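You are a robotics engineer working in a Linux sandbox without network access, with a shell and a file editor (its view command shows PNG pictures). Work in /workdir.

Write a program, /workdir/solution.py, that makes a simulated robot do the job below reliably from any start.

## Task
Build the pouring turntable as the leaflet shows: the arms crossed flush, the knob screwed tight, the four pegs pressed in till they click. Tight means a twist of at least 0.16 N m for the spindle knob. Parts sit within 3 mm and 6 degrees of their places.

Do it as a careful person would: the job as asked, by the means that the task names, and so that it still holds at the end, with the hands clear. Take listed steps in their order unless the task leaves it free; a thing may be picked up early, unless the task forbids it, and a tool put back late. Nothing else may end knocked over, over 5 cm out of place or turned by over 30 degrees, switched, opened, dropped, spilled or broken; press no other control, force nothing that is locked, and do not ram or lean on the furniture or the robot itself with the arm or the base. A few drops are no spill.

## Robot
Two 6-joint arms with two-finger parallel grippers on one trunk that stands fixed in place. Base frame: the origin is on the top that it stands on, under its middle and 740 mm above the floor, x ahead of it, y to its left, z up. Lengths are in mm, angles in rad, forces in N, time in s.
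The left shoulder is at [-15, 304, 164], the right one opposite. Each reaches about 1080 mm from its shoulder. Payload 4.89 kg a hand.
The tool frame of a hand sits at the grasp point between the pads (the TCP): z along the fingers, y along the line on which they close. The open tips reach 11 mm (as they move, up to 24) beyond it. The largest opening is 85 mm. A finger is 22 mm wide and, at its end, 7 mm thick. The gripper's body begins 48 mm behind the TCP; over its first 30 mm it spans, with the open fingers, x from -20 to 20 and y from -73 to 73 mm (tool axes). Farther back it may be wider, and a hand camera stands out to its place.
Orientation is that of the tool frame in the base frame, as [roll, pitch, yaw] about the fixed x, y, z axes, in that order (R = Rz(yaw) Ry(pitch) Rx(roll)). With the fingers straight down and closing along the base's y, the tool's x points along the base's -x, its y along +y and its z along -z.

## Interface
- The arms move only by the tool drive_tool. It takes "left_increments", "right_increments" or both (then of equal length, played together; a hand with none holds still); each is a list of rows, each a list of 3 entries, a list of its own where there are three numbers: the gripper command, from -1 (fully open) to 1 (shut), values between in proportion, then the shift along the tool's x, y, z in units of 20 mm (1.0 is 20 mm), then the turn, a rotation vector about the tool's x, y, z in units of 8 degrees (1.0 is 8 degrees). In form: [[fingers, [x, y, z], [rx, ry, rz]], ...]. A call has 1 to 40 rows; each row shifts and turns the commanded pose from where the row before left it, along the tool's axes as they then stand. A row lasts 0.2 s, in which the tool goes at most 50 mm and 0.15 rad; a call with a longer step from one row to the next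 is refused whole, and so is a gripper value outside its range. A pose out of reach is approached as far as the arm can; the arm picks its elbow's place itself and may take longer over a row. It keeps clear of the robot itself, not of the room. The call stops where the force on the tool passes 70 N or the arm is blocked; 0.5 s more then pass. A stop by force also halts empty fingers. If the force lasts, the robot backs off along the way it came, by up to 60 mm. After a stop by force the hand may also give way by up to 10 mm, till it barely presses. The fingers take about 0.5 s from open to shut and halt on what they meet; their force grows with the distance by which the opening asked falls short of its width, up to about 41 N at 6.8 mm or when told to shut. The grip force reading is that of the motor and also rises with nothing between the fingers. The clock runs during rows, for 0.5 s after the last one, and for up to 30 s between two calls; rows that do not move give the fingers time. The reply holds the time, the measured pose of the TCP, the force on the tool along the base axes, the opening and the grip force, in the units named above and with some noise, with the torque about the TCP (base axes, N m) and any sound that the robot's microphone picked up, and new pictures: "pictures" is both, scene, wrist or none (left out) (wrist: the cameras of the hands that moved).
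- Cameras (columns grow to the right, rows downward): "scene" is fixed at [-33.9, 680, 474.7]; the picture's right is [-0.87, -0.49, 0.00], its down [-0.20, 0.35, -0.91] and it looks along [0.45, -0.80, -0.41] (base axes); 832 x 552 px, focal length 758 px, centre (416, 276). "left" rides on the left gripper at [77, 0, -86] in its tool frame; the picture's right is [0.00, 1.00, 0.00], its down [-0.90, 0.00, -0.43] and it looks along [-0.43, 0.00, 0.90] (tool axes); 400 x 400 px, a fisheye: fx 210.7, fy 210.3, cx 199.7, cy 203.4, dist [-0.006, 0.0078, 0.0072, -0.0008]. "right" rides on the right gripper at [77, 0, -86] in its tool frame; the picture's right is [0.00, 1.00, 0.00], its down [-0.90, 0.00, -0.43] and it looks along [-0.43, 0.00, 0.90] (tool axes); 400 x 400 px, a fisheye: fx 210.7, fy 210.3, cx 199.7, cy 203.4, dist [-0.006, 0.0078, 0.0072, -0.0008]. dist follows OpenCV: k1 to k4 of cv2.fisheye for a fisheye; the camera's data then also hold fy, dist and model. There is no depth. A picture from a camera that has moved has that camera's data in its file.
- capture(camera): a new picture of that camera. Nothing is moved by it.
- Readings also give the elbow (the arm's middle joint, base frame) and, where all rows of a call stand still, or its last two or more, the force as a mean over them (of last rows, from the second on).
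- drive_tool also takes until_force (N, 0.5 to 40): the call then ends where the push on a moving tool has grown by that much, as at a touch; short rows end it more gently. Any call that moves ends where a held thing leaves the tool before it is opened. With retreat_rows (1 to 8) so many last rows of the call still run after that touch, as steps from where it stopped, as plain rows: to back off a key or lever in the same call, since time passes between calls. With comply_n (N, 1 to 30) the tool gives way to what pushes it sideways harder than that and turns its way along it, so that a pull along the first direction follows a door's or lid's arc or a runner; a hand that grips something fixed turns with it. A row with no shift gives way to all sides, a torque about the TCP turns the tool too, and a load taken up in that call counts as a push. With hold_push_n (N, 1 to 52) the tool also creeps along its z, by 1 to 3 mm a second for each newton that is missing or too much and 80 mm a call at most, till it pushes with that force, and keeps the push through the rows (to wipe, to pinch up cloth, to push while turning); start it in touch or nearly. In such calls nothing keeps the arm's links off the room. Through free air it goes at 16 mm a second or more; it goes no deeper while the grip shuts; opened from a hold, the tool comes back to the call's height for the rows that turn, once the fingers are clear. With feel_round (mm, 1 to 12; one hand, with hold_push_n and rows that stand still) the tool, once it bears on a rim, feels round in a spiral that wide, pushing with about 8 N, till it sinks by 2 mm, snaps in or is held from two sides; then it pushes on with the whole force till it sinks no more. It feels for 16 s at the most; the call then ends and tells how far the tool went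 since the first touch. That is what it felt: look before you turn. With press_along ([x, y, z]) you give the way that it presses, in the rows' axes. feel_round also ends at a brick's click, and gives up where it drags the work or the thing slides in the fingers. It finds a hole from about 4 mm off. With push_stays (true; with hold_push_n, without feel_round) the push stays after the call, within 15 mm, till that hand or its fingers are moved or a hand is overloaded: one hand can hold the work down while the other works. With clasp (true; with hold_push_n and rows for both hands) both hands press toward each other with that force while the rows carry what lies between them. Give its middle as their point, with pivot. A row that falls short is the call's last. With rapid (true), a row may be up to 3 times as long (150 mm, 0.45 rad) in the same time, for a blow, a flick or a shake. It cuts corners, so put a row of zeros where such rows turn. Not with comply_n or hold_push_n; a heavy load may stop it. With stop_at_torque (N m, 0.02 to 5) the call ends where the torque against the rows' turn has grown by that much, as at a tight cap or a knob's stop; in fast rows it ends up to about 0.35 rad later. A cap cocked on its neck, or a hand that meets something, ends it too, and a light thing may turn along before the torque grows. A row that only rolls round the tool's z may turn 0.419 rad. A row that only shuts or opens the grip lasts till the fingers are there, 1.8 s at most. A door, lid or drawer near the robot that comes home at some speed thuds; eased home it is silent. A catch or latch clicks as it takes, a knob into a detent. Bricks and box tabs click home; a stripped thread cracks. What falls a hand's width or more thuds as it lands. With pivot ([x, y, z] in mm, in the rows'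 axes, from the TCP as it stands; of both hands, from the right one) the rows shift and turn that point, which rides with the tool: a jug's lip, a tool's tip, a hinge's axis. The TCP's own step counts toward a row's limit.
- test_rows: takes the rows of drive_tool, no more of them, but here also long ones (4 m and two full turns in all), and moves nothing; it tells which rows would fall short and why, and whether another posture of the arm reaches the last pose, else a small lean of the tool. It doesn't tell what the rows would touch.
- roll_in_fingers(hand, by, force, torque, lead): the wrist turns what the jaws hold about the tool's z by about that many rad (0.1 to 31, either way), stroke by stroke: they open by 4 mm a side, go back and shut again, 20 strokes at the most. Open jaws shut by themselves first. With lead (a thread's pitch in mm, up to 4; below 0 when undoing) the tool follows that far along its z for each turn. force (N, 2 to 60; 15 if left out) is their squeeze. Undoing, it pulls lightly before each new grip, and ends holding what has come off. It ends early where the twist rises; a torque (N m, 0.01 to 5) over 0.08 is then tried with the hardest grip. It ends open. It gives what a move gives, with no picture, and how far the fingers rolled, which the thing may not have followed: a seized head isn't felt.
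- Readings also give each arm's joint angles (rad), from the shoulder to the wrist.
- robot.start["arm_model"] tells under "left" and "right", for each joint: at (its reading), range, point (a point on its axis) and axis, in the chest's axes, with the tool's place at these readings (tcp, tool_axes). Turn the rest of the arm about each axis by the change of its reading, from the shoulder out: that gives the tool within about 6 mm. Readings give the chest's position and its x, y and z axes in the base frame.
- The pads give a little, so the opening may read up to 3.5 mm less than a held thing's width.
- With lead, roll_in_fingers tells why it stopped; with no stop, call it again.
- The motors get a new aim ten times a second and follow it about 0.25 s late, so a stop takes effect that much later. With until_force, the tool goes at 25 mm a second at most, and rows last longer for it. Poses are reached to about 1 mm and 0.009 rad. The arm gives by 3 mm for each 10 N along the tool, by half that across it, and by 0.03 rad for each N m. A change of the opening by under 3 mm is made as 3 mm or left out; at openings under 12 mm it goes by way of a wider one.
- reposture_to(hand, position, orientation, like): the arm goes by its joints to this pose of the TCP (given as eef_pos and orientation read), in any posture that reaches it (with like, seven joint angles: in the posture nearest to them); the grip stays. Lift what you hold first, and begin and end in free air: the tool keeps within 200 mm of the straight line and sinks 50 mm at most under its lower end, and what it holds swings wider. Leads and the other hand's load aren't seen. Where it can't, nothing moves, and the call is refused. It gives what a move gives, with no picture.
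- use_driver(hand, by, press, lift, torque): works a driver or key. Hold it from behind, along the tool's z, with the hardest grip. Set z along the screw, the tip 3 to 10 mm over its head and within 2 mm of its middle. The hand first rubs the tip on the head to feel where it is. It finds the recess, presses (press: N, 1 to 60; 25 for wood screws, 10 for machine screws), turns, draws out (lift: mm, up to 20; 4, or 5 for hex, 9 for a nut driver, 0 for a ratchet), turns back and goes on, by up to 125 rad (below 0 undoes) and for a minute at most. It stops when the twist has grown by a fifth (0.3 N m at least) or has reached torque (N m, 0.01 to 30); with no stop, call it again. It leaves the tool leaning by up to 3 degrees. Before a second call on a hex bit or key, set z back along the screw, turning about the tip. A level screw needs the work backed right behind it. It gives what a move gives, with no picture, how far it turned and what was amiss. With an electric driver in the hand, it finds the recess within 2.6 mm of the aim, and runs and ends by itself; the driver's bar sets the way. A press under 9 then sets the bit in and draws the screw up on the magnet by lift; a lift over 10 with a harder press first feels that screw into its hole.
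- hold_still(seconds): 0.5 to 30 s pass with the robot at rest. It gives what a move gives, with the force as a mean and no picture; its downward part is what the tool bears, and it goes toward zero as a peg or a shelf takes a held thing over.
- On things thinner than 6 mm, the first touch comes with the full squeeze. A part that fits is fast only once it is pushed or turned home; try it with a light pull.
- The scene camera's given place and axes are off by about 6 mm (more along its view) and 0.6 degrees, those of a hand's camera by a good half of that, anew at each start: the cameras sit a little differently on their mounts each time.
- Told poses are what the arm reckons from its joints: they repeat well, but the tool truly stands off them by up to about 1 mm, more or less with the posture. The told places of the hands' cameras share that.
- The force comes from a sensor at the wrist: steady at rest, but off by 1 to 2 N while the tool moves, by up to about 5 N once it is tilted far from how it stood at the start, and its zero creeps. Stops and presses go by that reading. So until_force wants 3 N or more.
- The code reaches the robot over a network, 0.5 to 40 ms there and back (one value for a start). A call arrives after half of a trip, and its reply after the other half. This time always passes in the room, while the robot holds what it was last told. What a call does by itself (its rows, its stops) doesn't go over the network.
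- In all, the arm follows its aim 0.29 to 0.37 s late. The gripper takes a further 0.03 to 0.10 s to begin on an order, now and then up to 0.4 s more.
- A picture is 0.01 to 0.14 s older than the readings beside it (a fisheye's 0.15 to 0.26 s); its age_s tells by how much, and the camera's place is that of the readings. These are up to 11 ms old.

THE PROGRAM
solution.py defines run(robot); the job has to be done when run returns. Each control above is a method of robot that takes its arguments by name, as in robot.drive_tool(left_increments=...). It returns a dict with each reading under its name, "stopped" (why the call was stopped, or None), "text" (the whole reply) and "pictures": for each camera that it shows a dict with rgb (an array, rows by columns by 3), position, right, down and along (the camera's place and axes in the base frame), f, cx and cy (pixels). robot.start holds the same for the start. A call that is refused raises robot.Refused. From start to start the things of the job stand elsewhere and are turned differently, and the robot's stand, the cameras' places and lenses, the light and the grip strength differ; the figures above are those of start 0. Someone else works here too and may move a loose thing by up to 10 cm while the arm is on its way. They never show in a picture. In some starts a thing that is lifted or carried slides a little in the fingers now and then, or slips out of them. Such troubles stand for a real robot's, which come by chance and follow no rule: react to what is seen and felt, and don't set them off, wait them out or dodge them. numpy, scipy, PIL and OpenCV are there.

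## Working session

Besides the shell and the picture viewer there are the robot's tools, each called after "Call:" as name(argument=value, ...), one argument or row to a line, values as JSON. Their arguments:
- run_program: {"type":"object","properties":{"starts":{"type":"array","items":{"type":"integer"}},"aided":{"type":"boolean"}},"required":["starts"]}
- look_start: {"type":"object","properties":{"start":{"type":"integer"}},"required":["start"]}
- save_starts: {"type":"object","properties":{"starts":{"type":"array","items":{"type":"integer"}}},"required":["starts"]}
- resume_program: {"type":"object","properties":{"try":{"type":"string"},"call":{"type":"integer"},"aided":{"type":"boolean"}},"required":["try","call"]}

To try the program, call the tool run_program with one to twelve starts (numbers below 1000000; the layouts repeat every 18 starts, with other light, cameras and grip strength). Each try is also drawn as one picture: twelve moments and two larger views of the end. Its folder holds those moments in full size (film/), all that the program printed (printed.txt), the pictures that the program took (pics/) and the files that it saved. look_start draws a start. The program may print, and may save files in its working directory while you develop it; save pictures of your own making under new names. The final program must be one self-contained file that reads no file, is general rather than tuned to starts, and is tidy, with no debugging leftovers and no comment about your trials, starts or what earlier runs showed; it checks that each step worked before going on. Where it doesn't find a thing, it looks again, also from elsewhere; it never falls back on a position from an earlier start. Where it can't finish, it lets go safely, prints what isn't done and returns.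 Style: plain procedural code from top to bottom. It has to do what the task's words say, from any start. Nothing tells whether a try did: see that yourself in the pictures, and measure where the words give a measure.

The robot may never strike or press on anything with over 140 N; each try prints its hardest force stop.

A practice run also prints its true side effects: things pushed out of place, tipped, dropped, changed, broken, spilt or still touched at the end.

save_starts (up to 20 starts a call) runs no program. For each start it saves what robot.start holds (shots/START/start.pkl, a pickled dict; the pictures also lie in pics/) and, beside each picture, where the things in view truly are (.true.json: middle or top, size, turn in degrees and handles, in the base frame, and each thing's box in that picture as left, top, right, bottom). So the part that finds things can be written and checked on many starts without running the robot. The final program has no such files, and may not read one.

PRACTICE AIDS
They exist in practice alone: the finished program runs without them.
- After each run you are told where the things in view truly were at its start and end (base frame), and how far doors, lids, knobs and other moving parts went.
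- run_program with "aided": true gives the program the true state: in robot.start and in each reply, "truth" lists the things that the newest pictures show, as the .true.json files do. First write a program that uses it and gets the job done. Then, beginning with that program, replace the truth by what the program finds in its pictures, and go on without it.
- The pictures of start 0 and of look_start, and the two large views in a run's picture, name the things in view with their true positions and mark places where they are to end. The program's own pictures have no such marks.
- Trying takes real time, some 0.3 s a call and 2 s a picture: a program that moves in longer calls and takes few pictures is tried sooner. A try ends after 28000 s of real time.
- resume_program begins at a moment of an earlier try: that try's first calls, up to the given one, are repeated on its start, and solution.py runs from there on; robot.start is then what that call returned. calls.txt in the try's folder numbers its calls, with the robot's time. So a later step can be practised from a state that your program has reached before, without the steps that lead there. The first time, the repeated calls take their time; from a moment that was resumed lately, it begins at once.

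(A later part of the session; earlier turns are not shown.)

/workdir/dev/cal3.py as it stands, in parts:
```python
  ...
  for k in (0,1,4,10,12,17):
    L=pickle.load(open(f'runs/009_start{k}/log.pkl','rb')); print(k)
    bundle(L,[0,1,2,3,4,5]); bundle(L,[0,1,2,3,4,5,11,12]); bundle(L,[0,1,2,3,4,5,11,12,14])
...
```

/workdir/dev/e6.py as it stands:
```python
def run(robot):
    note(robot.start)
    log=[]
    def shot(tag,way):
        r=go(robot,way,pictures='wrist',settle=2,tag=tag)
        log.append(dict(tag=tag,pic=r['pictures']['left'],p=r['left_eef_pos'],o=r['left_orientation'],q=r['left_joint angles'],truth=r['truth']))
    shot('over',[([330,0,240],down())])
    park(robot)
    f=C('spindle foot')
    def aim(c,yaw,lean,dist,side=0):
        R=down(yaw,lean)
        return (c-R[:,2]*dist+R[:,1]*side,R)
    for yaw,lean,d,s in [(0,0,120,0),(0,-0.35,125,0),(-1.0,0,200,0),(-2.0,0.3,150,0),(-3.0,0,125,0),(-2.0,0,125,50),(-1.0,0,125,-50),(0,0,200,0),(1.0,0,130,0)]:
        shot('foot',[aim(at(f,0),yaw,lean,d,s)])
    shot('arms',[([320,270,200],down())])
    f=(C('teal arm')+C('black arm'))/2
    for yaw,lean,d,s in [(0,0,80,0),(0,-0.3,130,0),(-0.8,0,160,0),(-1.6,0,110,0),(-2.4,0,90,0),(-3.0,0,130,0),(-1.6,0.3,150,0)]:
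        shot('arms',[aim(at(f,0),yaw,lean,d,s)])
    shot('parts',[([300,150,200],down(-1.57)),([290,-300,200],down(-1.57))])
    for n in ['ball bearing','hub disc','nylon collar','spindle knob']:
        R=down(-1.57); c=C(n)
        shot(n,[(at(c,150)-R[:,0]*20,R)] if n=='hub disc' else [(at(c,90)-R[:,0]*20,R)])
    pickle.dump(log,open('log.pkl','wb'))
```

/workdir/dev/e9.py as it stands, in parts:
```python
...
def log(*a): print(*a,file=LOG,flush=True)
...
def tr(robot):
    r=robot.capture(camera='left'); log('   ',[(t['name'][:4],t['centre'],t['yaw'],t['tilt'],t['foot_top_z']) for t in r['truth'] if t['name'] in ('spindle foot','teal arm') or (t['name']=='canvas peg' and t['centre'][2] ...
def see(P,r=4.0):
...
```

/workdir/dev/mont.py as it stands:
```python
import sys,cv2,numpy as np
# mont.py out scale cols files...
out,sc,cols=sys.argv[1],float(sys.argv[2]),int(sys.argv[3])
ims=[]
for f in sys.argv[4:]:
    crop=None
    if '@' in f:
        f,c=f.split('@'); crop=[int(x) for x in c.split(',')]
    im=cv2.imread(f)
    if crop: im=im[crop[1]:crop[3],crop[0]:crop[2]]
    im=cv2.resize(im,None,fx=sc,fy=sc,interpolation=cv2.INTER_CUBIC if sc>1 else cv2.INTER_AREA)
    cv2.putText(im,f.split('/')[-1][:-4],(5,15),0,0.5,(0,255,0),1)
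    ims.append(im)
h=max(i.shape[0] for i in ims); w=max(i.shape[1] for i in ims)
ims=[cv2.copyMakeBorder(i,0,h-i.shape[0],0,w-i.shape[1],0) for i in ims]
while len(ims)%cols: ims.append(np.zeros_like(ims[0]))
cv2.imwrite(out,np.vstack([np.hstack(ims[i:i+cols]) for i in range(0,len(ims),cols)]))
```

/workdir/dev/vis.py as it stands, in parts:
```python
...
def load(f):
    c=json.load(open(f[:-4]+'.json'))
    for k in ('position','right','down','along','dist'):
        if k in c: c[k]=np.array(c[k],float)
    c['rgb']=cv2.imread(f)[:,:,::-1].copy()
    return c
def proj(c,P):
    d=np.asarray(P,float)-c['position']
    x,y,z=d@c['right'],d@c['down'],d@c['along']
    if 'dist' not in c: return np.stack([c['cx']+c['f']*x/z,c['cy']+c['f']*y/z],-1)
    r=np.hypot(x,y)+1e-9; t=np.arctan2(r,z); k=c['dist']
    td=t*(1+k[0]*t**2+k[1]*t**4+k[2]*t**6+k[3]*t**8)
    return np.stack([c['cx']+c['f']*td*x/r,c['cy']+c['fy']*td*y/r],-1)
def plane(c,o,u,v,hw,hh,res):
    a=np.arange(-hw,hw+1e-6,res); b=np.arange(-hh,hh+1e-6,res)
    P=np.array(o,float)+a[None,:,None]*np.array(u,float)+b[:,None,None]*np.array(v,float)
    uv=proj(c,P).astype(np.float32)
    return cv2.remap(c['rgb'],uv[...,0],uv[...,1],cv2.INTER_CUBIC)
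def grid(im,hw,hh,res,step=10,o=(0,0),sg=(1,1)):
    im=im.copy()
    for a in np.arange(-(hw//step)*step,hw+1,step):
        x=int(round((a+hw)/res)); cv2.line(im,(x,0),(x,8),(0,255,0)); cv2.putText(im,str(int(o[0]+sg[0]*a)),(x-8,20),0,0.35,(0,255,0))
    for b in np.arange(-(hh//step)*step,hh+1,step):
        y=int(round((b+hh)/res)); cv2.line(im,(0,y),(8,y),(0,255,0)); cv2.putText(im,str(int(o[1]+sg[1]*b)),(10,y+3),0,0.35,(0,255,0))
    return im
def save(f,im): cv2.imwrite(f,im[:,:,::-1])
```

```bash
cd /workdir; cat runs/012_start6/log.txt | cut -c1-300
```

```text
shut to [ 372.6 -187.6   47.4] [372.7, -187.6, 47.4] [3.14, -0.002, 1.789] F [0.2, -1.0, 0.6] T [0.15, 0.02, 0.01] t 318.8 
  hole [ 373.47 -187.73    4.34] 1.31 0.07
tip [-0.37609948  0.65581055 40.40042432]
--- trial A -10 0 0
  hole [284.26 -98.46   4.09] 0.97 0.13
dip to [284.3 -93.1 112.7] [284.4, -93.1, 113.0] [3.138, 0.174, 1.566] F [0.9, -0.2, 1.4] T [0.0, 0.14, 0.02] t 329.1 
slide to [284.3 -91.  111.2] [285.3, -91.4, 111.6] [3.138, 0.176, 1.566] F [0.2, -2.3, 1.5] T [0.03, 0.03, 0.01] t 330.6 
upright to [ 284.3 -100.5  109.4] [284.8, -100.4, 110.0] [3.136, -0.056, 1.565] F [0.2, -0.1, 2.2] T [0.09, 0.04, 0.0] t 332.4 
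down to [ 284.3 -100.9  100.4] [284.8, -100.5, 107.5] [3.138, -0.056, 1.565] F [0.5, 0.0, 1.9] T [0.13, 0.06, 0.0] t 333.8 ['stopped in row 4 (left hand): the force on the tool changed by as much as was asked; the commanded pose now lies on the ']
  RESULT tip r,t,z [  0.2   0.7 -10.9]
    [('spin', [284.0, 14.0, 49.0], -23.0, 0, [0.0, 98.0]), ('teal', [284.0, 14.0, 71.0], 90.0, 3, [56.0, 86.0]), ('canv', [285.0, -99.0, 84.0], 90.0, 4, [67.0, 102.0])]
--- trial A -10 0.8 0
  hole [284.19 -97.89   3.88] 0.99 0.16
dip to [284.2 -93.3 112.7] [284.6, -92.4, 113.1] [3.141, 0.171, 1.569] F [0.1, 2.8, 1.7] T [0.28, 0.03, 0.0] t 340.1 
slide to [284.2 -91.2 111.2] [284.6, -91.7, 111.8] [3.141, 0.18, 1.569] F [0.6, -2.1, 1.8] T [0.03, 0.08, -0.01] t 341.6 
upright to [ 284.2 -100.7  109.4] [284.5, -100.9, 110.4] [3.14, -0.052, 1.567] F [0.3, 0.5, 2.0] T [0.02, 0.04, 0.0] t 343.5 
down to [ 284.2 -101.1  100.4] [284.9, -100.7, 107.5] [3.14, -0.052, 1.567] F [0.2, -0.5, 1.4] T [0.16, 0.03, 0.02] t 345.0 ['stopped in row 5 (left hand): the force on the tool changed by as much as was asked; the commanded pose now lies on the ']
  RESULT tip r,t,z [  1.1   0.8 -10.9]
    [('spin', [284.0, 14.0, 49.0], -23.0, 0, [0.0, 98.0]), ('teal', [284.0, 14.0, 71.0], 90.0, 3, [56.0, 86.0]), ('canv', [285.0, -100.0, 84.0], 90.0, 5, [67.0, 102.0])]
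--- trial A -10 -0.8 0
  hole [284.31 -98.16   3.95] 0.96 0.22
dip to [284.3 -92.  112.7] [285.1, -91.7, 113.4] [3.14, 0.173, 1.576] F [0.8, -1.1, 0.9] T [0.09, 0.12, -0.01] t 351.3 
slide to [284.3 -89.9 111.2] [284.6, -90.2, 112.9] [3.14, 0.178, 1.576] F [0.9, -3.1, 2.1] T [-0.08, 0.12, -0.03] t 352.8 
upright to [284.3 -99.4 109.4] [284.7, -99.9, 111.1] [-3.14, -0.052, 1.576] F [0.3, -3.2, 3.1] T [0.02, 0.02, 0.03] t 354.6 
down to [284.3 -99.8 100.4] [284.8, -99.9, 106.0] [-3.14, -0.056, 1.576] F [0.3, -1.1, 2.8] T [0.08, 0.03, 0.01] t 356.3 ['stopped in row 5 (left hand): the force on the tool changed by as much as was asked; the commanded pose now lies on the ']
  RESULT tip r,t,z [ -0.2   0.4 -12.4]
    [('spin', [284.0, 14.0, 49.0], -23.0, 0, [0.0, 98.0]), ('teal', [284.0, 14.0, 71.0], 90.0, 4, [54.0, 87.0]), ('canv', [284.0, -99.0, 83.0], 91.0, 4, [65.0, 100.0])]
--- trial A -10 0 1
  hole [284.59 -98.01   4.17] 0.81 0.08
dip to [285.6 -92.6 112.7] [285.5, -91.7, 113.1] [3.14, 0.18, 1.574] F [0.9, 1.4, 1.1] T [0.19, 0.14, -0.01] t 362.7 
slide to [285.6 -90.5 111.2] [285.4, -91.1, 112.2] [3.14, 0.181, 1.574] F [1.8, -2.7, 1.8] T [-0.04, 0.24, -0.01] t 364.1 
upright to [ 285.6 -100.1  109.4] [285.1, -99.8, 110.6] [3.141, -0.047, 1.576] F [0.2, -3.6, 2.3] T [-0.04, 0.04, 0.03] t 366.0 
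down to [ 285.6 -100.5  100.4] [285.3, -100.2, 107.2] [-3.141, -0.05, 1.576] F [0.2, -0.6, 1.7] T [0.09, 0.04, 0.0] t 367.5 ['stopped in row 5 (left hand): the force on the tool changed by as much as was asked; the commanded pose now lies on the ']
  RESULT tip r,t,z [  0.5   0.7 -11.2]
    [('spin', [284.0, 14.0, 49.0], -23.0, 0, [0.0, 98.0]), ('teal', [284.0, 14.0, 71.0], 91.0, 3, [55.0, 86.0]), ('canv', [285.0, -99.0, 84.0], 91.0, 4, [67.0, 102.0])]
--- trial A 14 0 0
  hole [284.71 -98.02   3.97] 0.92 0.16
dip to [ 284.7 -106.4  112.3] [285.2, -106.7, 112.3] [-3.142, -0.243, 1.574] F [0.1, -3.4, 2.4] T [-0.05, 0.02, 0.03] t 373.8 
slide to [ 284.7 -108.9  110.8] [284.6, -107.7, 110.8] [3.142, -0.248, 1.574] F [0.2, 1.5, 2.5] T [0.12, 0.03, 0.03] t 375.3 
upright to [ 284.7 -100.9  109.4] [285.0, -100.0, 109.7] [3.138, -0.05, 1.574] F [0.3, 2.5, 3.1] T [0.25, 0.05, 0.02] t 377.2 
down to [ 284.7 -100.5  100.4] [285.5, -99.6, 108.5] [3.14, -0.05, 1.574] F [0.4, 0.9, 2.7] T [0.17, 0.06, 0.03] t 378.5 ['stopped in row 4 (left hand): the force on the tool changed by as much as was asked; the commanded pose now lies on the ']
  RESULT tip r,t,z [-0.1  0.8 -9.9]
    [('spin', [284.0, 14.0, 49.0], -23.0, 0, [0.0, 98.0]), ('teal', [284.0, 14.0, 71.0], 91.0, 4, [55.0, 87.0]), ('canv', [285.0, -99.0, 86.0], 91.0, 3, [68.0, 103.0])]
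--- trial A 14 0.8 0.5
  hole [285.05 -97.99   4.22] 0.91 0.15
dip to [ 285.6 -107.2  112.3] [285.2, -107.4, 112.4] [-3.138, -0.248, 1.578] F [-0.2, -0.8, 1.5] T [0.09, -0.05, -0.02] t 384.8 
slide to [ 285.6 -109.7  110.8] [285.5, -109.1, 111.6] [-3.136, -0.251, 1.578] F [0.3, 2.1, 2.3] T [0.14, 0.01, 0.03] t 386.3 
upright to [ 285.6 -101.6  109.4] [285.3, -101.3, 110.3] [-3.141, -0.058, 1.578] F [-0.2, 1.8, 3.3] T [0.21, -0.04, 0.01] t 388.1 
down to [ 285.6 -101.2  100.4] [285.8, -100.9, 105.6] [-3.141, -0.056, 1.578] F [0.1, 0.3, 2.4] T [0.09, 0.01, 0.01] t 389.9 ['stopped in row 5 (left hand): the force on the tool changed by as much as was asked; the commanded pose now lies on the ']
  RESULT tip r,t,z [  1.    0.7 -12.8]
    [('spin', [284.0, 14.0, 49.0], -23.0, 0, [0.0, 98.0]), ('teal', [284.0, 14.0, 71.0], 91.0, 4, [54.0, 87.0]), ('canv', [285.0, -100.0, 83.0], 92.0, 5, [65.0, 100.0])]
--- trial A 14 -0.8 -1
  hole [285.68 -98.05   4.1 ] 0.98 0.09
dip to [ 284.8 -105.7  112.3] [284.5, -106.1, 111.9] [3.142, -0.248, 1.586] F [0.0, -1.1, 2.4] T [0.09, -0.02, 0.0] t 396.2 
slide to [ 284.8 -108.2  110.8] [284.7, -108.1, 110.7] [3.142, -0.248, 1.586] F [0.0, -0.6, 1.9] T [0.11, 0.01, 0.0] t 397.7 
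upright to [ 284.7 -100.1  109.4] [284.6, -100.3, 109.5] [-3.136, -0.052, 1.585] F [0.7, -2.7, 2.5] T [0.1, 0.09, 0.02] t 399.6 
down to [284.7 -99.7 100.4] [285.2, -100.4, 105.7] [-3.136, -0.056, 1.584] F [0.3, -1.1, 2.2] T [0.13, 0.04, 0.01] t 401.2 ['stopped in row 5 (left hand): the force on the tool changed by as much as was asked; the commanded pose now lies on the ']
  RESULT tip r,t,z [  0.5  -0.7 -12.7]
    [('spin', [284.0, 14.0, 49.0], -23.0, 0, [0.0, 98.0]), ('teal', [284.0, 14.0, 71.0], 90.0, 4, [54.0, 87.0]), ('canv', [285.0, -99.0, 83.0], 92.0, 5, [65.0, 101.0])]
--- trial B 0 0 0
  hole [284.79 -97.76   4.1 ] 0.9 0.16
dip to [284.8 -97.9 113.4] [284.7, -97.8, 113.4] [3.14, 0.003, 1.574] F [0.0, -2.0, 1.3] T [0.0, -0.02, 0.01] t 407.4 
feel to [284.7 -97.8 113.4] [284.7, -98.3, 102.6] [-3.138, -0.014, 1.579] F [1.0, 2.1, 7.7] T [0.19, 0.04, 0.0] t 425.6 ['the left tool went since the first touch: [0.0, -0.2, -5.3]']
  RESULT tip r,t,z [  0.3  -0.2 -15.8]
    [('spin', [284.0, 14.0, 49.0], -23.0, 0, [0.0, 98.0]), ('teal', [284.0, 14.0, 71.0], 90.0, 5, [52.0, 90.0]), ('canv', [284.0, -98.0, 79.0], 92.0, 2, [62.0, 97.0])]
--- trial B 0 0.7 0.7
  hole [284.03 -98.15   3.97] 0.91 0.15
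dip to [284.7 -99.  113.4] [284.6, -99.2, 113.8] [-3.136, -0.006, 1.562] F [0.7, -0.7, 1.6] T [0.12, 0.12, 0.02] t 431.8 
feel to [284.6 -99.2 113.8] [286.4, -99.4, 108.6] [-3.134, 0.0, 1.559] F [-0.1, -0.3, 9.3] T [0.05, 0.13, 0.01] t 449.2 ['the left tool went since the first touch: [1.4, 0.1, -2.7]']
  RESULT tip r,t,z [ 1.6  2.1 -9.8]
    [('spin', [284.0, 14.0, 49.0], -23.0, 0, [0.0, 98.0]), ('teal', [284.0, 14.0, 71.0], 92.0, 5, [52.0, 90.0]), ('canv', [286.0, -100.0, 86.0], 91.0, 1, [69.0, 103.0])]
--- trial A -10 0 -0.5
  hole [287.65 -97.73   4.04] 0.9 0.15
dip to [287.  -92.4 112.7] [287.7, -92.7, 113.1] [-3.14, 0.178, 1.595] F [1.1, -0.7, 2.1] T [0.11, 0.17, 0.0] t 455.5 
slide to [286.9 -90.3 111.2] [287.5, -90.9, 111.8] [-3.14, 0.182, 1.595] F [0.7, -2.2, 3.2] T [-0.01, 0.11, 0.01] t 457.0 
upright to [287.2 -99.8 109.4] [287.8, -99.3, 110.8] [3.14, -0.049, 1.601] F [0.1, 0.6, 4.4] T [0.25, 0.02, 0.0] t 458.9 
down to [ 287.2 -100.2  100.4] [287.8, -99.6, 110.6] [3.14, -0.047, 1.601] F [0.4, -1.6, 3.7] T [0.15, 0.05, 0.03] t 460.0 ['stopped in row 3 (left hand): the force on the tool changed by as much as was asked; the commanded pose now lies on the ']
  RESULT tip r,t,z [ 0.4  0.2 -7.8]
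    [('spin', [284.0, 14.0, 49.0], -23.0, 0, [0.0, 98.0]), ('teal', [284.0, 14.0, 71.0], 94.0, 4, [54.0, 88.0]), ('canv', [288.0, -99.0, 88.0], 94.0, 4, [70.0, 105.0])]
press to [287.8 -99.6 108.6] [288.1, -99.7, 110.0] [3.14, -0.047, 1.601] F [0.7, -1.1, 5.3] T [0.12, 0.11, 0.03] t 461.3 
press to [288.1 -99.7 108. ] [288.4, -99.6, 109.0] [3.14, -0.047, 1.601] F [0.3, -1.1, 8.0] T [0.16, 0.06, 0.03] t 462.6 
press to [288.4 -99.6 107. ] [287.7, -100.1, 108.0] [3.14, -0.046, 1.6] F [0.6, -1.2, 11.0] T [0.13, 0.11, 0.04] t 463.8 
press to [ 287.7 -100.1  106. ] [288.7, -100.4, 107.2] [3.138, -0.046, 1.6] F [0.6, -0.4, 13.4] T [0.14, 0.13, 0.04] t 465.1 
press to [ 288.7 -100.4  105.2] [288.4, -100.8, 106.7] [3.138, -0.046, 1.602] F [0.0, -0.4, 15.7] T [0.1, 0.05, 0.04] t 466.4 
press to [ 288.4 -100.8  104.7] [288.7, -101.0, 106.1] [3.136, -0.042, 1.602] F [0.6, -2.1, 18.6] T [0.08, 0.07, 0.04] t 467.7 
press to [ 288.7 -101.   104.1] [289.1, -101.1, 105.3] [3.136, -0.042, 1.602] F [0.1, -1.3, 20.9] T [0.12, 0.06, 0.05] t 468.9 
press to [ 289.1 -101.1  103.3] [288.7, -101.6, 104.5] [3.136, -0.04, 1.602] F [0.3, -1.3, 24.4] T [0.1, 0.07, 0.05] t 470.2 
press to [ 288.7 -101.6  102.5] [288.7, -102.1, 104.0] [3.135, -0.04, 1.602] F [0.2, -0.8, 27.4] T [0.09, 0.1, 0.05] t 471.5 
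press to [ 288.7 -102.1  102. ] [289.3, -102.0, 103.3] [3.135, -0.036, 1.602] F [0.3, -2.9, 29.8] T [0.01, 0.11, 0.04] t 472.8 
    [('spin', [284.0, 14.0, 49.0], -23.0, 0, [0.0, 98.0]), ('teal', [284.0, 14.0, 71.0], 94.0, 8, [46.0, 96.0]), ('canv', [289.0, -102.0, 80.0], 94.0, 3, [63.0, 98.0])]
ease to [ 289.3 -102.   113.3] [288.7, -101.7, 105.9] [3.136, -0.037, 1.602] F [1.0, -4.8, 14.9] T [-0.08, 0.12, 0.04] t 474.4 
open to [ 288.7 -101.7  105.9] [289.2, -101.9, 109.3] [3.138, -0.037, 1.602] F [0.6, -0.5, 0.6] T [0.11, 0.11, 0.01] t 477.3 
    [('spin', [284.0, 14.0, 49.0], -23.0, 0, [0.0, 98.0]), ('teal', [284.0, 14.0, 70.0], 94.0, 0, [62.0, 78.0])]
shut to [ 383.8 -236.9   47.4] [383.8, -236.9, 47.4] [3.14, 0.003, 1.791] F [0.9, -0.2, 0.8] T [0.07, 0.07, 0.03] t 484.2 
  hole [ 383.99 -236.71    4.32] 1.34 0.07
tip [ 0.26846289  0.1590338  40.39968093]
--- trial B 0 0 -0.7
  hole [402.06  13.04   4.21] 0.46 0.62
dip to [402.8  12.3 113.4] [403.0, 12.0, 113.4] [-3.141, -0.002, -3.14] F [0.8, -0.6, 1.7] T [0.1, 0.07, 0.02] t 495.7 
feel to [403.   12.  113.4] [403.1, 11.6, 108.3] [-3.136, -0.009, 3.138] F [-4.0, -0.6, 7.8] T [0.08, 0.24, 0.02] t 513.2 ['the left tool went since the first touch: [0.3, -0.4, -3.0]']
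  RESULT tip r,t,z [  0.4  -1.7 -10.1]
    [('spin', [284.0, 14.0, 49.0], -23.0, 0, [0.0, 98.0]), ('teal', [284.0, 14.0, 71.0], 94.0, 5, [61.0, 80.0]), ('canv', [403.0, 11.0, 85.0], -180.0, 1, [68.0, 102.0])]
--- trial A -10 0 0
  hole [395.4   20.75   4.12] 0.55 0.27
dip to [390.7  20.4 112.8] [390.3, 20.5, 113.0] [-3.14, 0.175, -3.065] F [1.1, 0.0, 1.6] T [-0.01, 0.09, -0.01] t 519.5 
slide to [388.6  20.2 111.3] [388.9, 21.3, 112.0] [-3.14, 0.176, -3.065] F [2.5, -0.3, 1.8] T [0.06, 0.01, 0.01] t 521.0 
upright to [398.1  20.9 109.3] [397.9, 21.7, 110.1] [3.138, -0.054, -3.072] F [1.8, -0.1, 2.3] T [0.05, -0.04, 0.02] t 522.8 
down to [398.5  21.  100.3] [397.8, 21.6, 107.4] [3.138, -0.056, -3.072] F [0.4, -0.3, 1.3] T [0.07, 0.02, 0.01] t 524.2 ['stopped in row 4 (left hand): the force on the tool changed by as much as was asked; the commanded pose now lies on the ']
  RESULT tip r,t,z [ -0.1   0.8 -10.9]
    [('spin', [284.0, 14.0, 49.0], -23.0, 0, [0.0, 98.0]), ('teal', [284.0, 13.0, 71.0], 94.0, 3, [62.0, 79.0]), ('canv', [396.0, 22.0, 84.0], -176.0, 2, [67.0, 102.0])]
press to [397.8  21.6 105.4] [397.9, 21.5, 106.2] [3.138, -0.056, -3.072] F [0.6, -0.7, 3.5] T [0.12, 0.09, 0.01] t 525.5 
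press to [397.9  21.5 104.2] [398.1, 21.5, 105.1] [3.138, -0.056, -3.072] F [0.2, -0.6, 6.2] T [0.13, 0.12, 0.01] t 526.8 
press to [398.1  21.5 103.1] [398.1, 21.1, 103.9] [3.138, -0.056, -3.072] F [-0.5, -0.3, 8.0] T [0.11, 0.15, 0.0] t 528.0 
press to [398.1  21.1 101.9] [398.0, 20.7, 103.0] [3.14, -0.056, -3.072] F [-1.2, 0.2, 9.0] T [0.03, 0.13, 0.01] t 529.3 
press to [398.   20.7 101. ] [397.8, 20.9, 101.8] [3.142, -0.054, -3.072] F [-1.4, 0.2, 11.0] T [0.07, 0.16, 0.0] t 530.6 
press to [397.8  20.9  99.8] [397.7, 21.0, 100.5] [-3.14, -0.056, -3.072] F [-2.7, -0.7, 14.2] T [0.1, 0.26, 0.0] t 531.9 
press to [397.7  21.   98.5] [397.7, 20.4, 99.8] [-3.138, -0.056, -3.072] F [-2.9, 0.0, 16.7] T [0.05, 0.17, -0.02] t 533.1 
press to [397.7  20.4  97.8] [397.6, 21.1, 96.9] [-3.14, -0.056, -3.072] F [-0.5, -0.6, 13.3] T [0.09, 0.24, 0.01] t 534.4 ['heard: snap']
    [('spin', [284.0, 14.0, 49.0], -23.0, 0, [0.0, 98.0]), ('teal', [284.0, 13.0, 71.0], 94.0, 5, [61.0, 81.0]), ('canv', [396.0, 21.0, 74.0], -176.0, 2, [57.0, 91.0])]
ease to [397.6  21.1 106.9] [397.6, 21.3, 101.3] [-3.142, -0.054, -3.072] F [0.2, -1.0, 2.1] T [0.17, 0.06, 0.0] t 536.1 
open to [397.6  21.3 101.3] [397.6, 21.3, 101.3] [-3.142, -0.054, -3.072] F [1.1, -0.8, 0.5] T [0.14, 0.15, -0.01] t 537.6 
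    [('spin', [284.0, 14.0, 49.0], -23.0, 0, [0.0, 98.0]), ('teal', [284.0, 13.0, 70.0], 94.0, 0, [62.0, 78.0]), ('canv', [395.0, 21.0, 84.0], -176.0, 1, [67.0, 101.0])]
```

```bash
cd /workdir; cat > /tmp/a.py <<'E'
import pickle,cv2,numpy as np,sys
sys.path.insert(0,'dev')
from vis import *
np.set_printoptions(suppress=True,precision=2,linewidth=200)
L=pickle.load(open('runs/009_start0/log.pkl','rb'))
for t in L[0]['truth']: print(t)
def col(c,P):
    u=proj(c,np.array(P,float)).astype(int); return c['rgb'][u[1]-1:u[1]+2,u[0]-1:u[0]+2].reshape(-1,3).mean(0)
res={}
for k in (0,1,4,10,12,17):
    L=pickle.load(open(f'runs/009_start{k}/log.pkl','rb'))
    im=L[0]['pic']['rgb'][20:230,60:340].reshape(-1,3).astype(float); g=im.mean(1); W=np.median(im[g>np.percentile(g,50)],0); print(k,W,[int(np.median(l['pic']['rgb'][300:,170:230][-30:])) for l in L])
    def put(n,v): v=np.log(v/W); res.setdefault(n,[]).append([v[0]-v[1],v[2]-v[1],v.mean()])
    for i in (0,10,18,22):
        c=L[i]['pic']
        for t in L[i]['truth']:
            x,y,z=t['centre']; top=t['foot_top_z'][1]; n=t['name']
            if np.hypot(*(proj(c,np.array([x,y,z]))-200))>170 or proj(c,np.array([x,y,z]))[1]>235: continue
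            a=np.radians(t['yaw'])
            if n=='spindle foot': put(n,col(c,(x+60,y,18))); put(n,col(c,(x-60,y,18)))
            if n=='hub disc': put(n,col(c,(x+17,y,top)))
            if n=='nylon collar' and i==22: put(n,col(c,(x+10,y,top)))
            if n in('spindle knob','canvas peg'): put(n,col(c,(x,y,top)))
            if n.endswith(' arm'): put(n,col(c,(x+60*np.cos(a),y+60*np.sin(a),top))); put(n,col(c,(x-60*np.cos(a),y-60*np.sin(a),top)))
            if n=='turntable arms tray': put('tray',col(c,(x,y,4)))
for n,v in res.items(): v=np.array(v); print(n,len(v),v.min(0),v.mean(0),v.max(0))
E
python3 /tmp/a.py; ls runs/003_start0/pics | grep png | tr '\n' ' '; ls runs/007_start6/pics | grep png | tr '\n' ' '; ls runs/006_start6/pics | grep png | tr '\n' ' '
```

```text
{'name': 'spindle foot', 'centre': [331.0, -23.0, 49.0], 'size': [170.0, 170.0, 98.0], 'yaw': -2.0, 'tilt': 0, 'foot_top_z': [0.0, 98.0]}
{'name': 'ball bearing', 'centre': [194.0, -270.0, 10.0], 'size': [32.0, 32.0, 12.0], 'yaw': 89.0, 'tilt': 0, 'foot_top_z': [4.0, 16.0]}
{'name': 'hub disc', 'centre': [198.0, -370.0, 12.0], 'size': [56.0, 56.0, 16.0], 'yaw': 89.0, 'tilt': 0, 'foot_top_z': [4.0, 20.0]}
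{'name': 'nylon collar', 'centre': [269.0, -272.0, 9.0], 'size': [28.0, 28.0, 10.0], 'yaw': 89.0, 'tilt': 0, 'foot_top_z': [4.0, 14.0]}
{'name': 'black arm', 'centre': [323.0, 261.0, 12.0], 'size': [260.0, 26.0, 16.0], 'yaw': 175.0, 'tilt': 0, 'foot_top_z': [4.0, 20.0]}
{'name': 'teal arm', 'centre': [316.0, 192.0, 12.0], 'size': [260.0, 26.0, 16.0], 'yaw': 175.0, 'tilt': 0, 'foot_top_z': [4.0, 20.0]}
{'name': 'spindle knob', 'centre': [278.0, -372.0, 17.0], 'size': [38.0, 38.0, 25.0], 'yaw': 89.0, 'tilt': 0, 'foot_top_z': [4.0, 29.0]}
{'name': 'canvas peg', 'centre': [345.0, -253.0, 24.0], 'size': [18.0, 18.0, 34.0], 'yaw': 89.0, 'tilt': 0, 'foot_top_z': [7.0, 41.0]}
{'name': 'canvas peg', 'centre': [344.0, -303.0, 24.0], 'size': [18.0, 18.0, 34.0], 'yaw': 89.0, 'tilt': 0, 'foot_top_z': [7.0, 41.0]}
{'name': 'canvas peg', 'centre': [343.0, -353.0, 24.0], 'size': [18.0, 18.0, 34.0], 'yaw': 89.0, 'tilt': 0, 'foot_top_z': [7.0, 41.0]}
{'name': 'canvas peg', 'centre': [342.0, -403.0, 24.0], 'size': [18.0, 18.0, 34.0], 'yaw': 89.0, 'tilt': 0, 'foot_top_z': [7.0, 41.0]}
{'name': 'turntable leaflet', 'centre': [596.0, -11.0, 133.0], 'size': [420.0, 193.0, 265.0], 'yaw': -92.0, 'tilt': 0, 'foot_top_z': [0.0, 265.0]}
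{'name': 'turntable arms tray', 'centre': [319.0, 227.0, 6.0], 'size': [170.0, 300.0, 11.0], 'yaw': -95.0, 'tilt': 0, 'foot_top_z': [0.0, 11.0]}
{'name': 'turntable parts tray', 'centre': [268.0, -327.0, 9.0], 'size': [220.0, 250.0, 18.0], 'yaw': -91.0, 'tilt': 0, 'foot_top_z': [0.0, 18.0]}
0 [205. 198. 187.] [35, 33, 32, 27, 25, 26, 22, 30, 33, 30, 26, 28, 28, 22, 25, 23, 28, 28, 30, 27, 31, 25, 29]
000_left.png 000_right.png 000_scene.png 001_left.png 001_scene.png 002_left.png 004_left.png 006_left.png 007_left.png 008_left.png 010_left.png 011_left.png 012_left.png 012_scene.png 013_left.png 014_left.png 014_scene.png 015_left.png 015_scene.png 016_left.png 016_scene.png 017_left.png 017_scene.png 018_left.png 018_scene.png 019_left.png 074_left.png 074_scene.png 075_left.png 076_left.png 077_left.png 078_left.png 078_scene.png 079_left.png 080_left.png 080_scene.png 083_scene.png 086_scene.png 089_scene.png 092_scene.png 093_left.png 093_scene.png 000_left.png 000_right.png 000_scene.png 001_left.png 004_left.png 005_left.png 006_left.png 008_left.png 009_left.png 011_left.png 012_left.png 015_left.png 017_left.png 018_left.png 019_left.png 021_left.png 022_left.png 025_left.png 025_scene.png 026_left.png 027_left.png 029_left.png 030_left.png 032_left.png 033_left.png 036_left.png 036_scene.png 037_left.png 038_left.png 040_left.png 041_left.png 043_left.png 044_left.png 047_left.png 047_scene.png 048_left.png 049_left.png 050_left.png 052_left.png 053_left.png 055_left.png 056_left.png 058_left.png 060_left.png 060_scene.png 061_left.png 062_left.png 063_left.png 065_left.png 066_left.png 067_left.png 068_left.png 070_left.png 072_left.png 072_scene.png Traceback (most recent call last):
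  File "/tmp/a.py", line 17, in <module>
    x,y,z=t['centre']; top=t['foot_top_z'][1]; n=t['name']
                           ~^^^^^^^^^^^^^^
KeyError: 'foot_top_z'
```

```bash
cd /workdir; sed -i "s/for t in L\[i\]\['truth'\]:/for t in [t for t in L[i]['truth'] if 'foot_top_z' in t]:/" /tmp/a.py; python3 /tmp/a.py | tail -14; P=runs/006_start6/pics; Q=runs/007_start6/pics; c=@110,130,290,310; python3 dev/mont.py /tmp/m.png 2.2 4 $P/017_left.png$c $P/018_left.png$c $P/019_left.png$c $P/021_left.png$c $P/027_left.png$c $P/030_left.png$c $P/032_left.png$c $P/036_left.png$c $P/062_left.png$c $P/065_left.png$c $P/066_left.png$c $P/072_left.png$c $Q/075_left.png$c $Q/077_left.png$c $Q/078_left.png$c $Q/093_left.png$c
```

```text
0 [205. 198. 187.] [35, 33, 32, 27, 25, 26, 22, 30, 33, 30, 26, 28, 28, 22, 25, 23, 28, 28, 30, 27, 31, 25, 29]
1 [205. 204. 196.] [37, 31, 34, 27, 28, 30, 26, 26, 30, 36, 31, 23, 21, 28, 30, 29, 25, 30, 31, 29, 28, 27, 28]
4 [228. 216. 197.] [32, 29, 29, 27, 26, 29, 25, 29, 33, 33, 33, 25, 24, 28, 26, 24, 23, 25, 31, 29, 30, 24, 30]
10 [234. 209. 177.] [35, 34, 30, 29, 28, 29, 27, 26, 36, 33, 29, 25, 29, 24, 24, 23, 24, 29, 36, 26, 30, 29, 28]
12 [210. 215. 211.] [35, 34, 35, 27, 33, 34, 30, 30, 34, 33, 32, 31, 29, 31, 31, 29, 31, 38, 35, 31, 37, 33, 34]
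17 [208. 193. 170.] [32, 32, 27, 31, 25, 28, 26, 31, 36, 31, 31, 30, 31, 26, 22, 23, 24, 25, 28, 25, 27, 27, 25]
spindle foot 16 [-0.18  0.19 -1.11] [-0.12  0.26 -0.87] [-0.08  0.3  -0.59]
black arm 20 [-0.05  0.05 -1.55] [-0.03  0.08 -1.18] [ 0.01  0.1  -0.77]
teal arm 24 [-1.08  0.08 -1.02] [-0.85  0.1  -0.67] [-0.58  0.11 -0.37]
canvas peg 61 [ 0.18 -0.75 -1.34] [ 0.78 -0.5  -0.79] [ 0.97  0.02 -0.23]
tray 11 [-0.09  0.08 -0.55] [-0.07  0.09 -0.45] [-0.05  0.11 -0.37]
hub disc 12 [ 0.21 -0.98 -0.53] [ 0.24 -0.78 -0.4 ] [ 0.27 -0.66 -0.25]
spindle knob 14 [-0.07  0.06 -1.38] [-0.03  0.08 -1.23] [-0.01  0.11 -1.02]
nylon collar 6 [-0.1   0.03 -0.07] [-0.03  0.04  0.07] [-0.01  0.06  0.17]
```

View /tmp/m.png

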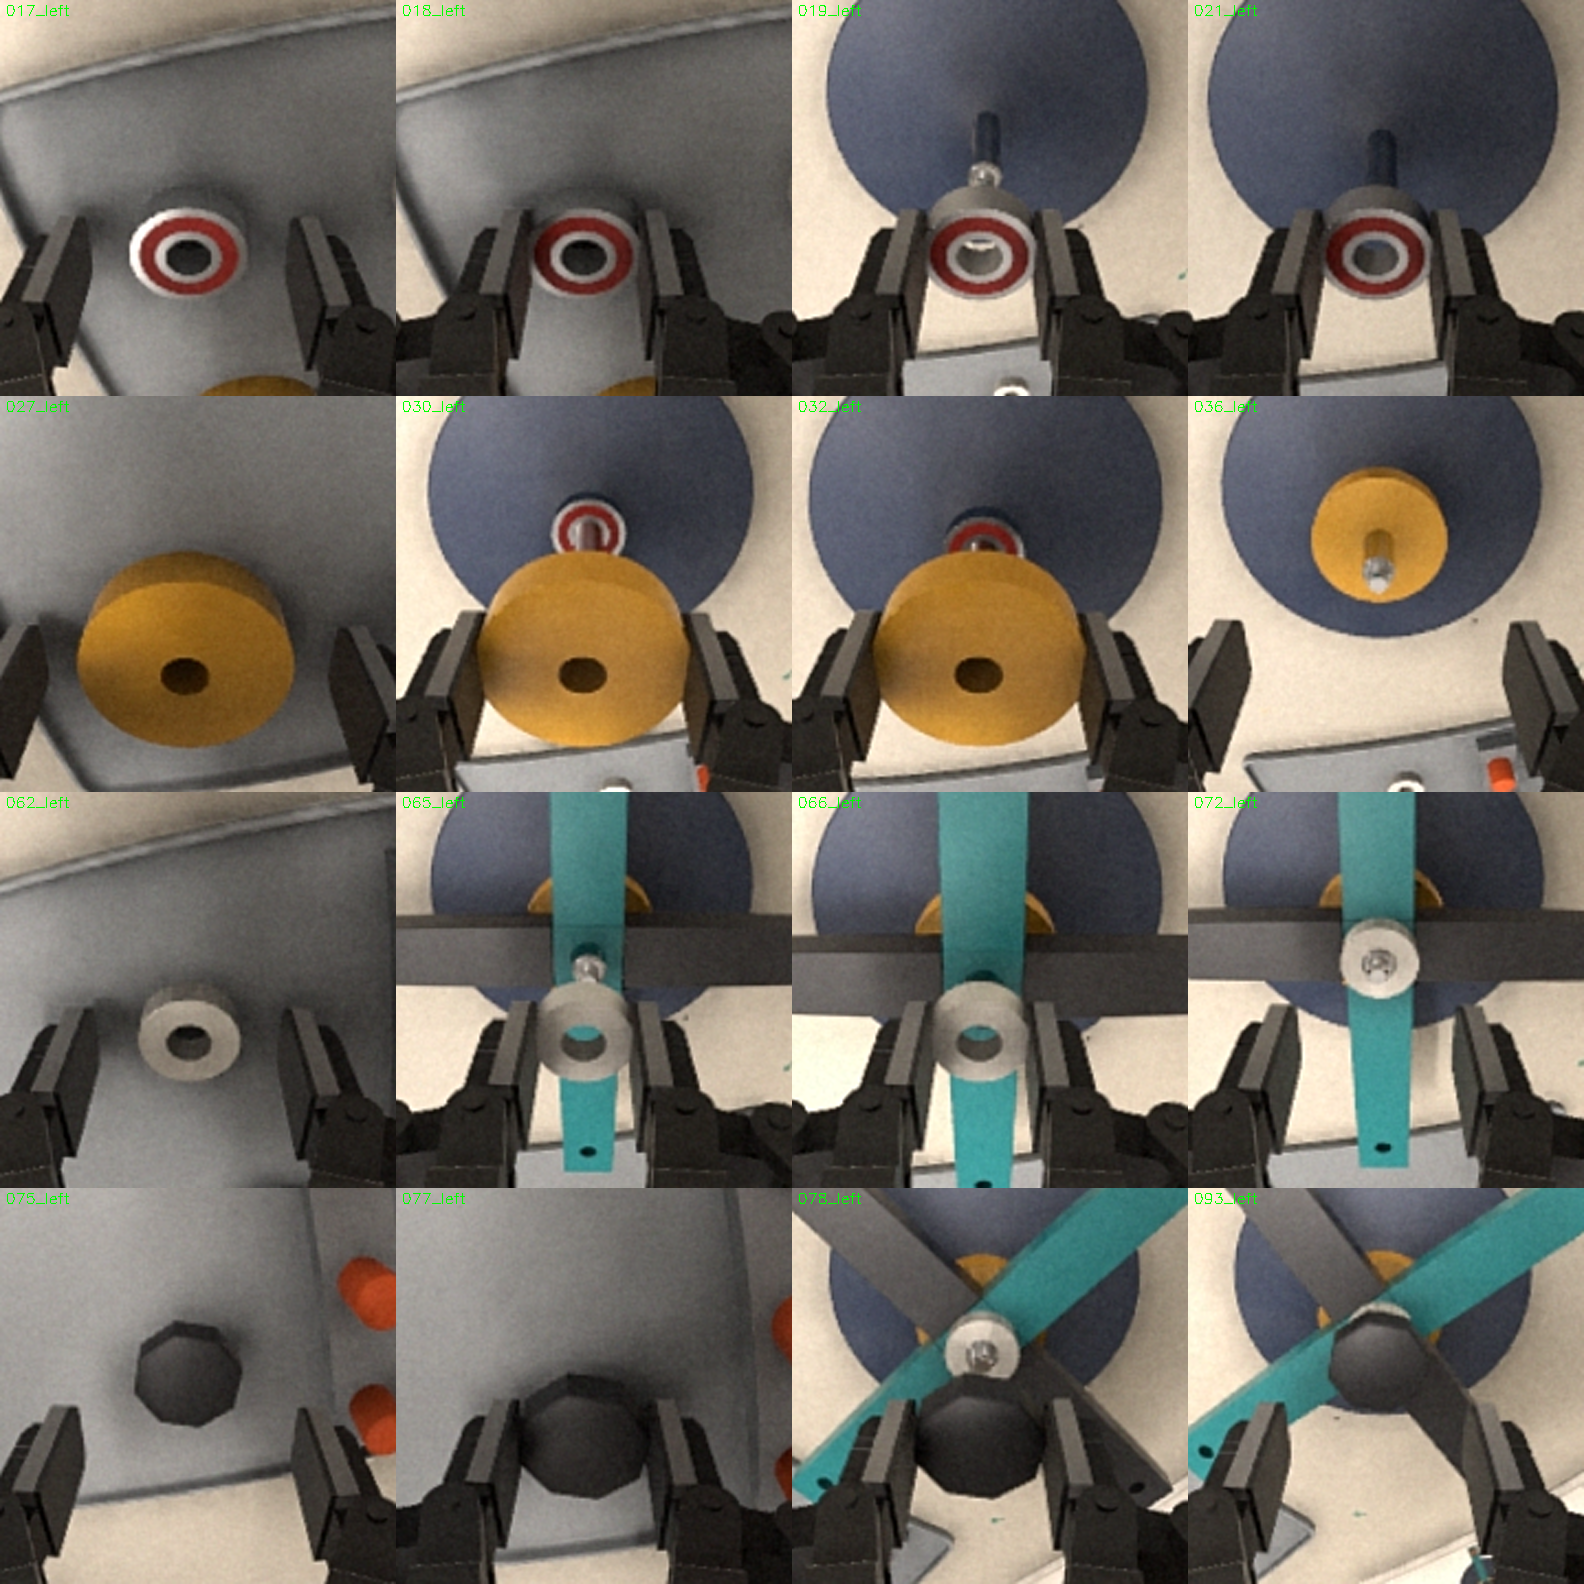

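```bash
cd /workdir; cat > /tmp/a.py <<'E'
import pickle,cv2,numpy as np,sys,glob,json
sys.path.insert(0,'dev')
from vis import *
ims=[]
def side(c,P,tag):
    P=np.array(P,float); d=P-c['position']; dist=np.linalg.norm(d); d/=dist; u=np.cross(d,[0,0,1.]); u/=np.linalg.norm(u); v=np.cross(d,u)
    im=grid(plane(c,P,u,v,30,30,0.15),30,30,0.15); cv2.putText(im,f'{tag} el{np.degrees(np.arcsin(-d[2])):.0f} d{dist:.0f}',(30,390),0,0.5,(0,255,0)); ims.append(im)
for k in range(18):
    T=json.load(open(glob.glob(f'shots/{k}/pics/*scene.true.json')[0])); T=T if isinstance(T,list) else list(T.values())[0]
    c=load(glob.glob(f'shots/{k}/pics/*scene.png')[0])
    for t in T:
        if t['name']=='spindle knob' and np.linalg.norm(c['position']-t['centre'])<900: side(c,t['centre'],f's{k}')
print(len(ims)); ims=ims[:4]
for k in (0,1,4,10):
    L=pickle.load(open(f'runs/009_start{k}/log.pkl','rb')); t=[t for t in L[22]['truth'] if t['name']=='spindle knob'][0]
    side(L[22]['pic'],t['centre'],f"{k} y{t['yaw']}"); side(L[19]['pic'],t['centre'],k)
while len(ims)%4: ims.append(ims[0]*0)
save('/tmp/m.png',np.vstack([np.hstack(ims[i:i+4]) for i in range(0,len(ims),4)]))
E
python3 /tmp/a.py; python3 dev/mont.py /tmp/m2.png 3 2 runs/003_start0/pics/013_left.png@100,50,300,250 runs/003_start0/pics/014_left.png@100,50,300,250 runs/008_start6/pics/120_left.png@100,50,300,250 runs/008_start6/pics/141_left.png@100,50,300,250
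```

```text
Traceback (most recent call last):
  File "/tmp/a.py", line 11, in <module>
    for t in T:
             ^
TypeError: 'float' object is not iterable
```

View /tmp/m.png

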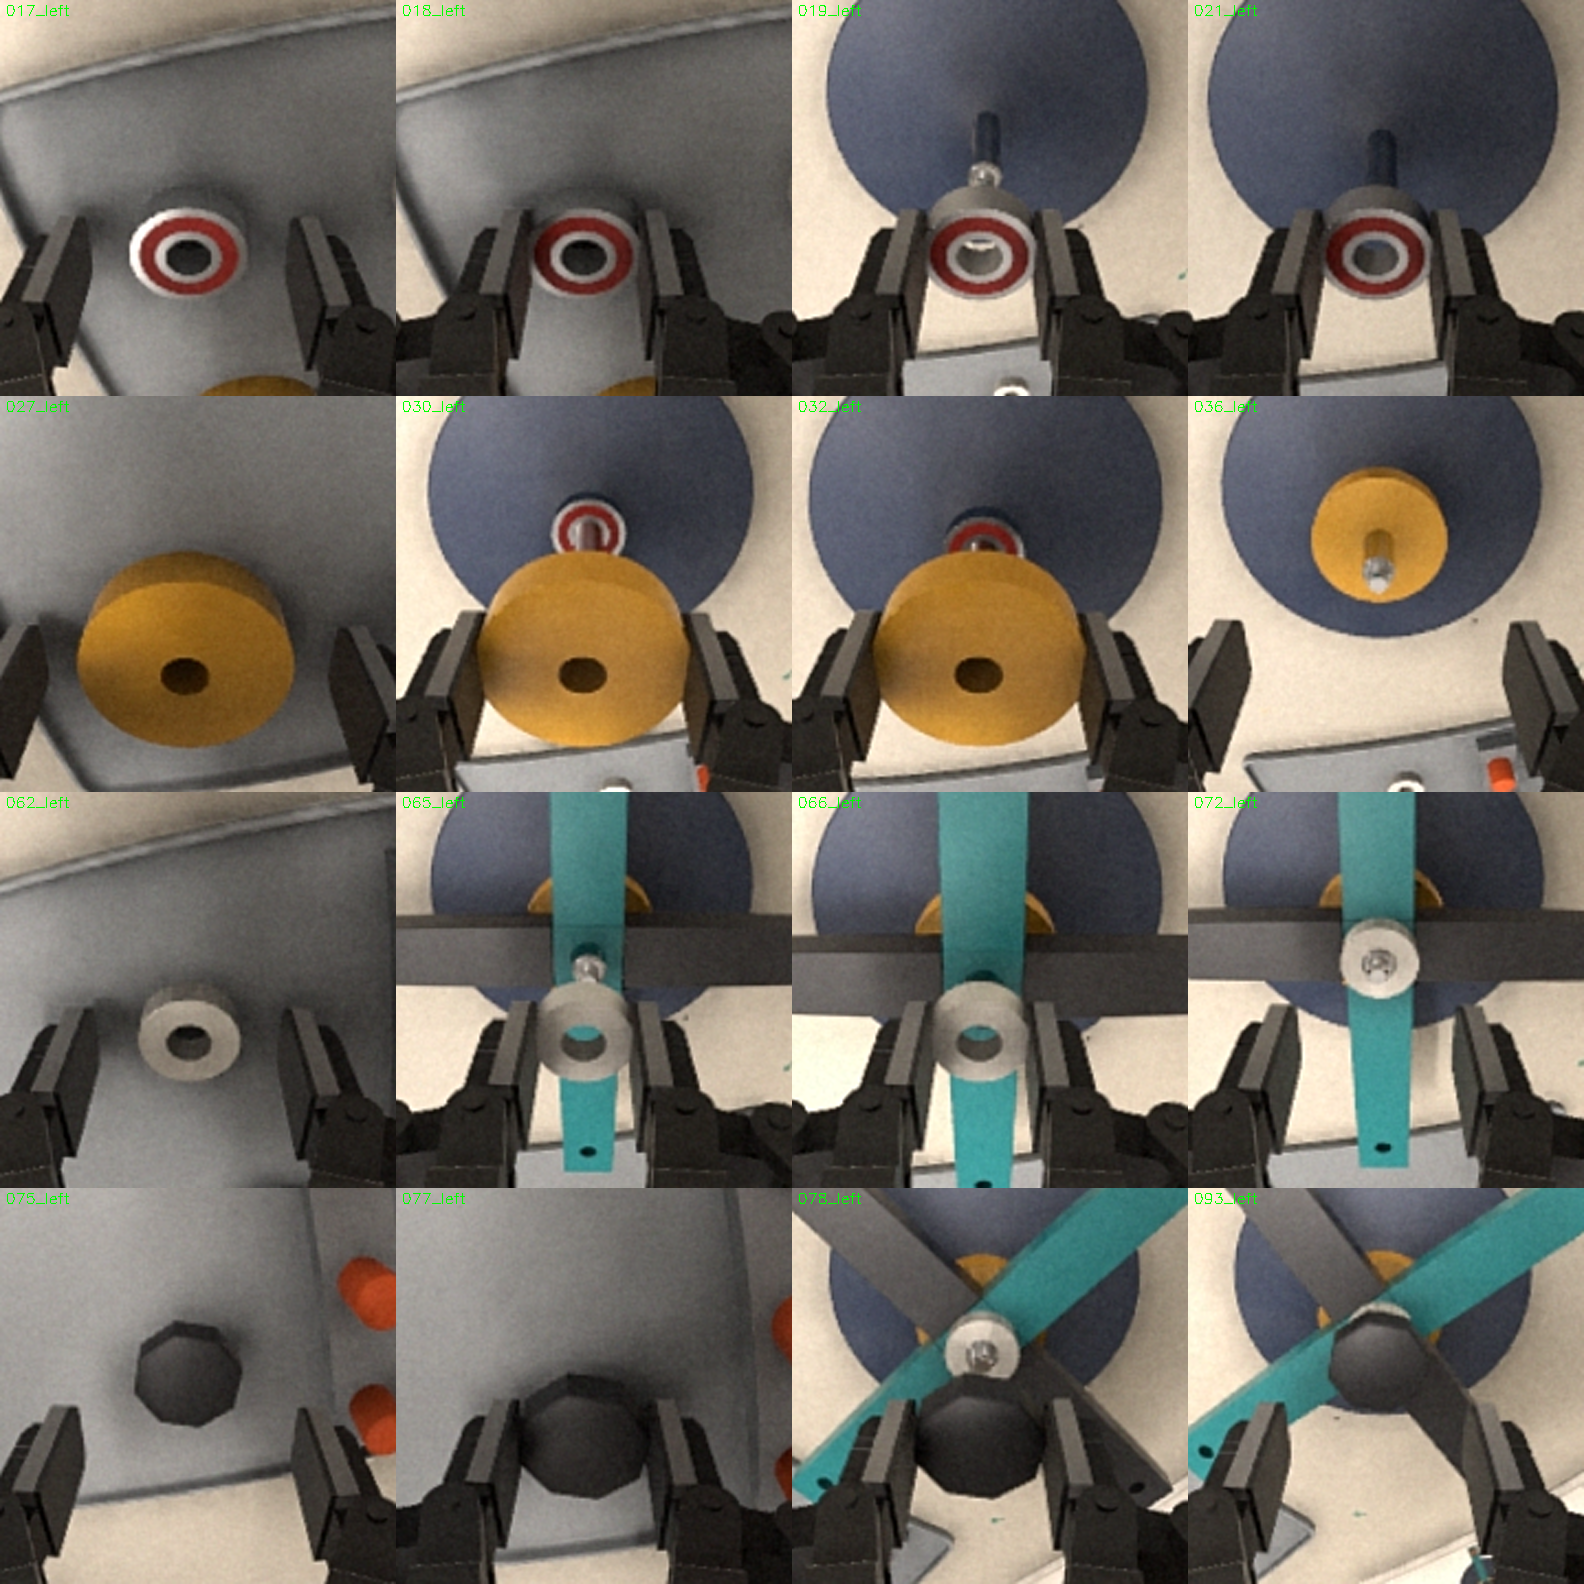

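```bash
cd /workdir; sed -i "s/T=T if isinstance(T,list) else list(T.values())\[0\]/T=[v for v in T.values() if isinstance(v,list) and v and isinstance(v[0],dict)]; T=T[0] if T else []/" /tmp/a.py; python3 /tmp/a.py
```

```text
5
```

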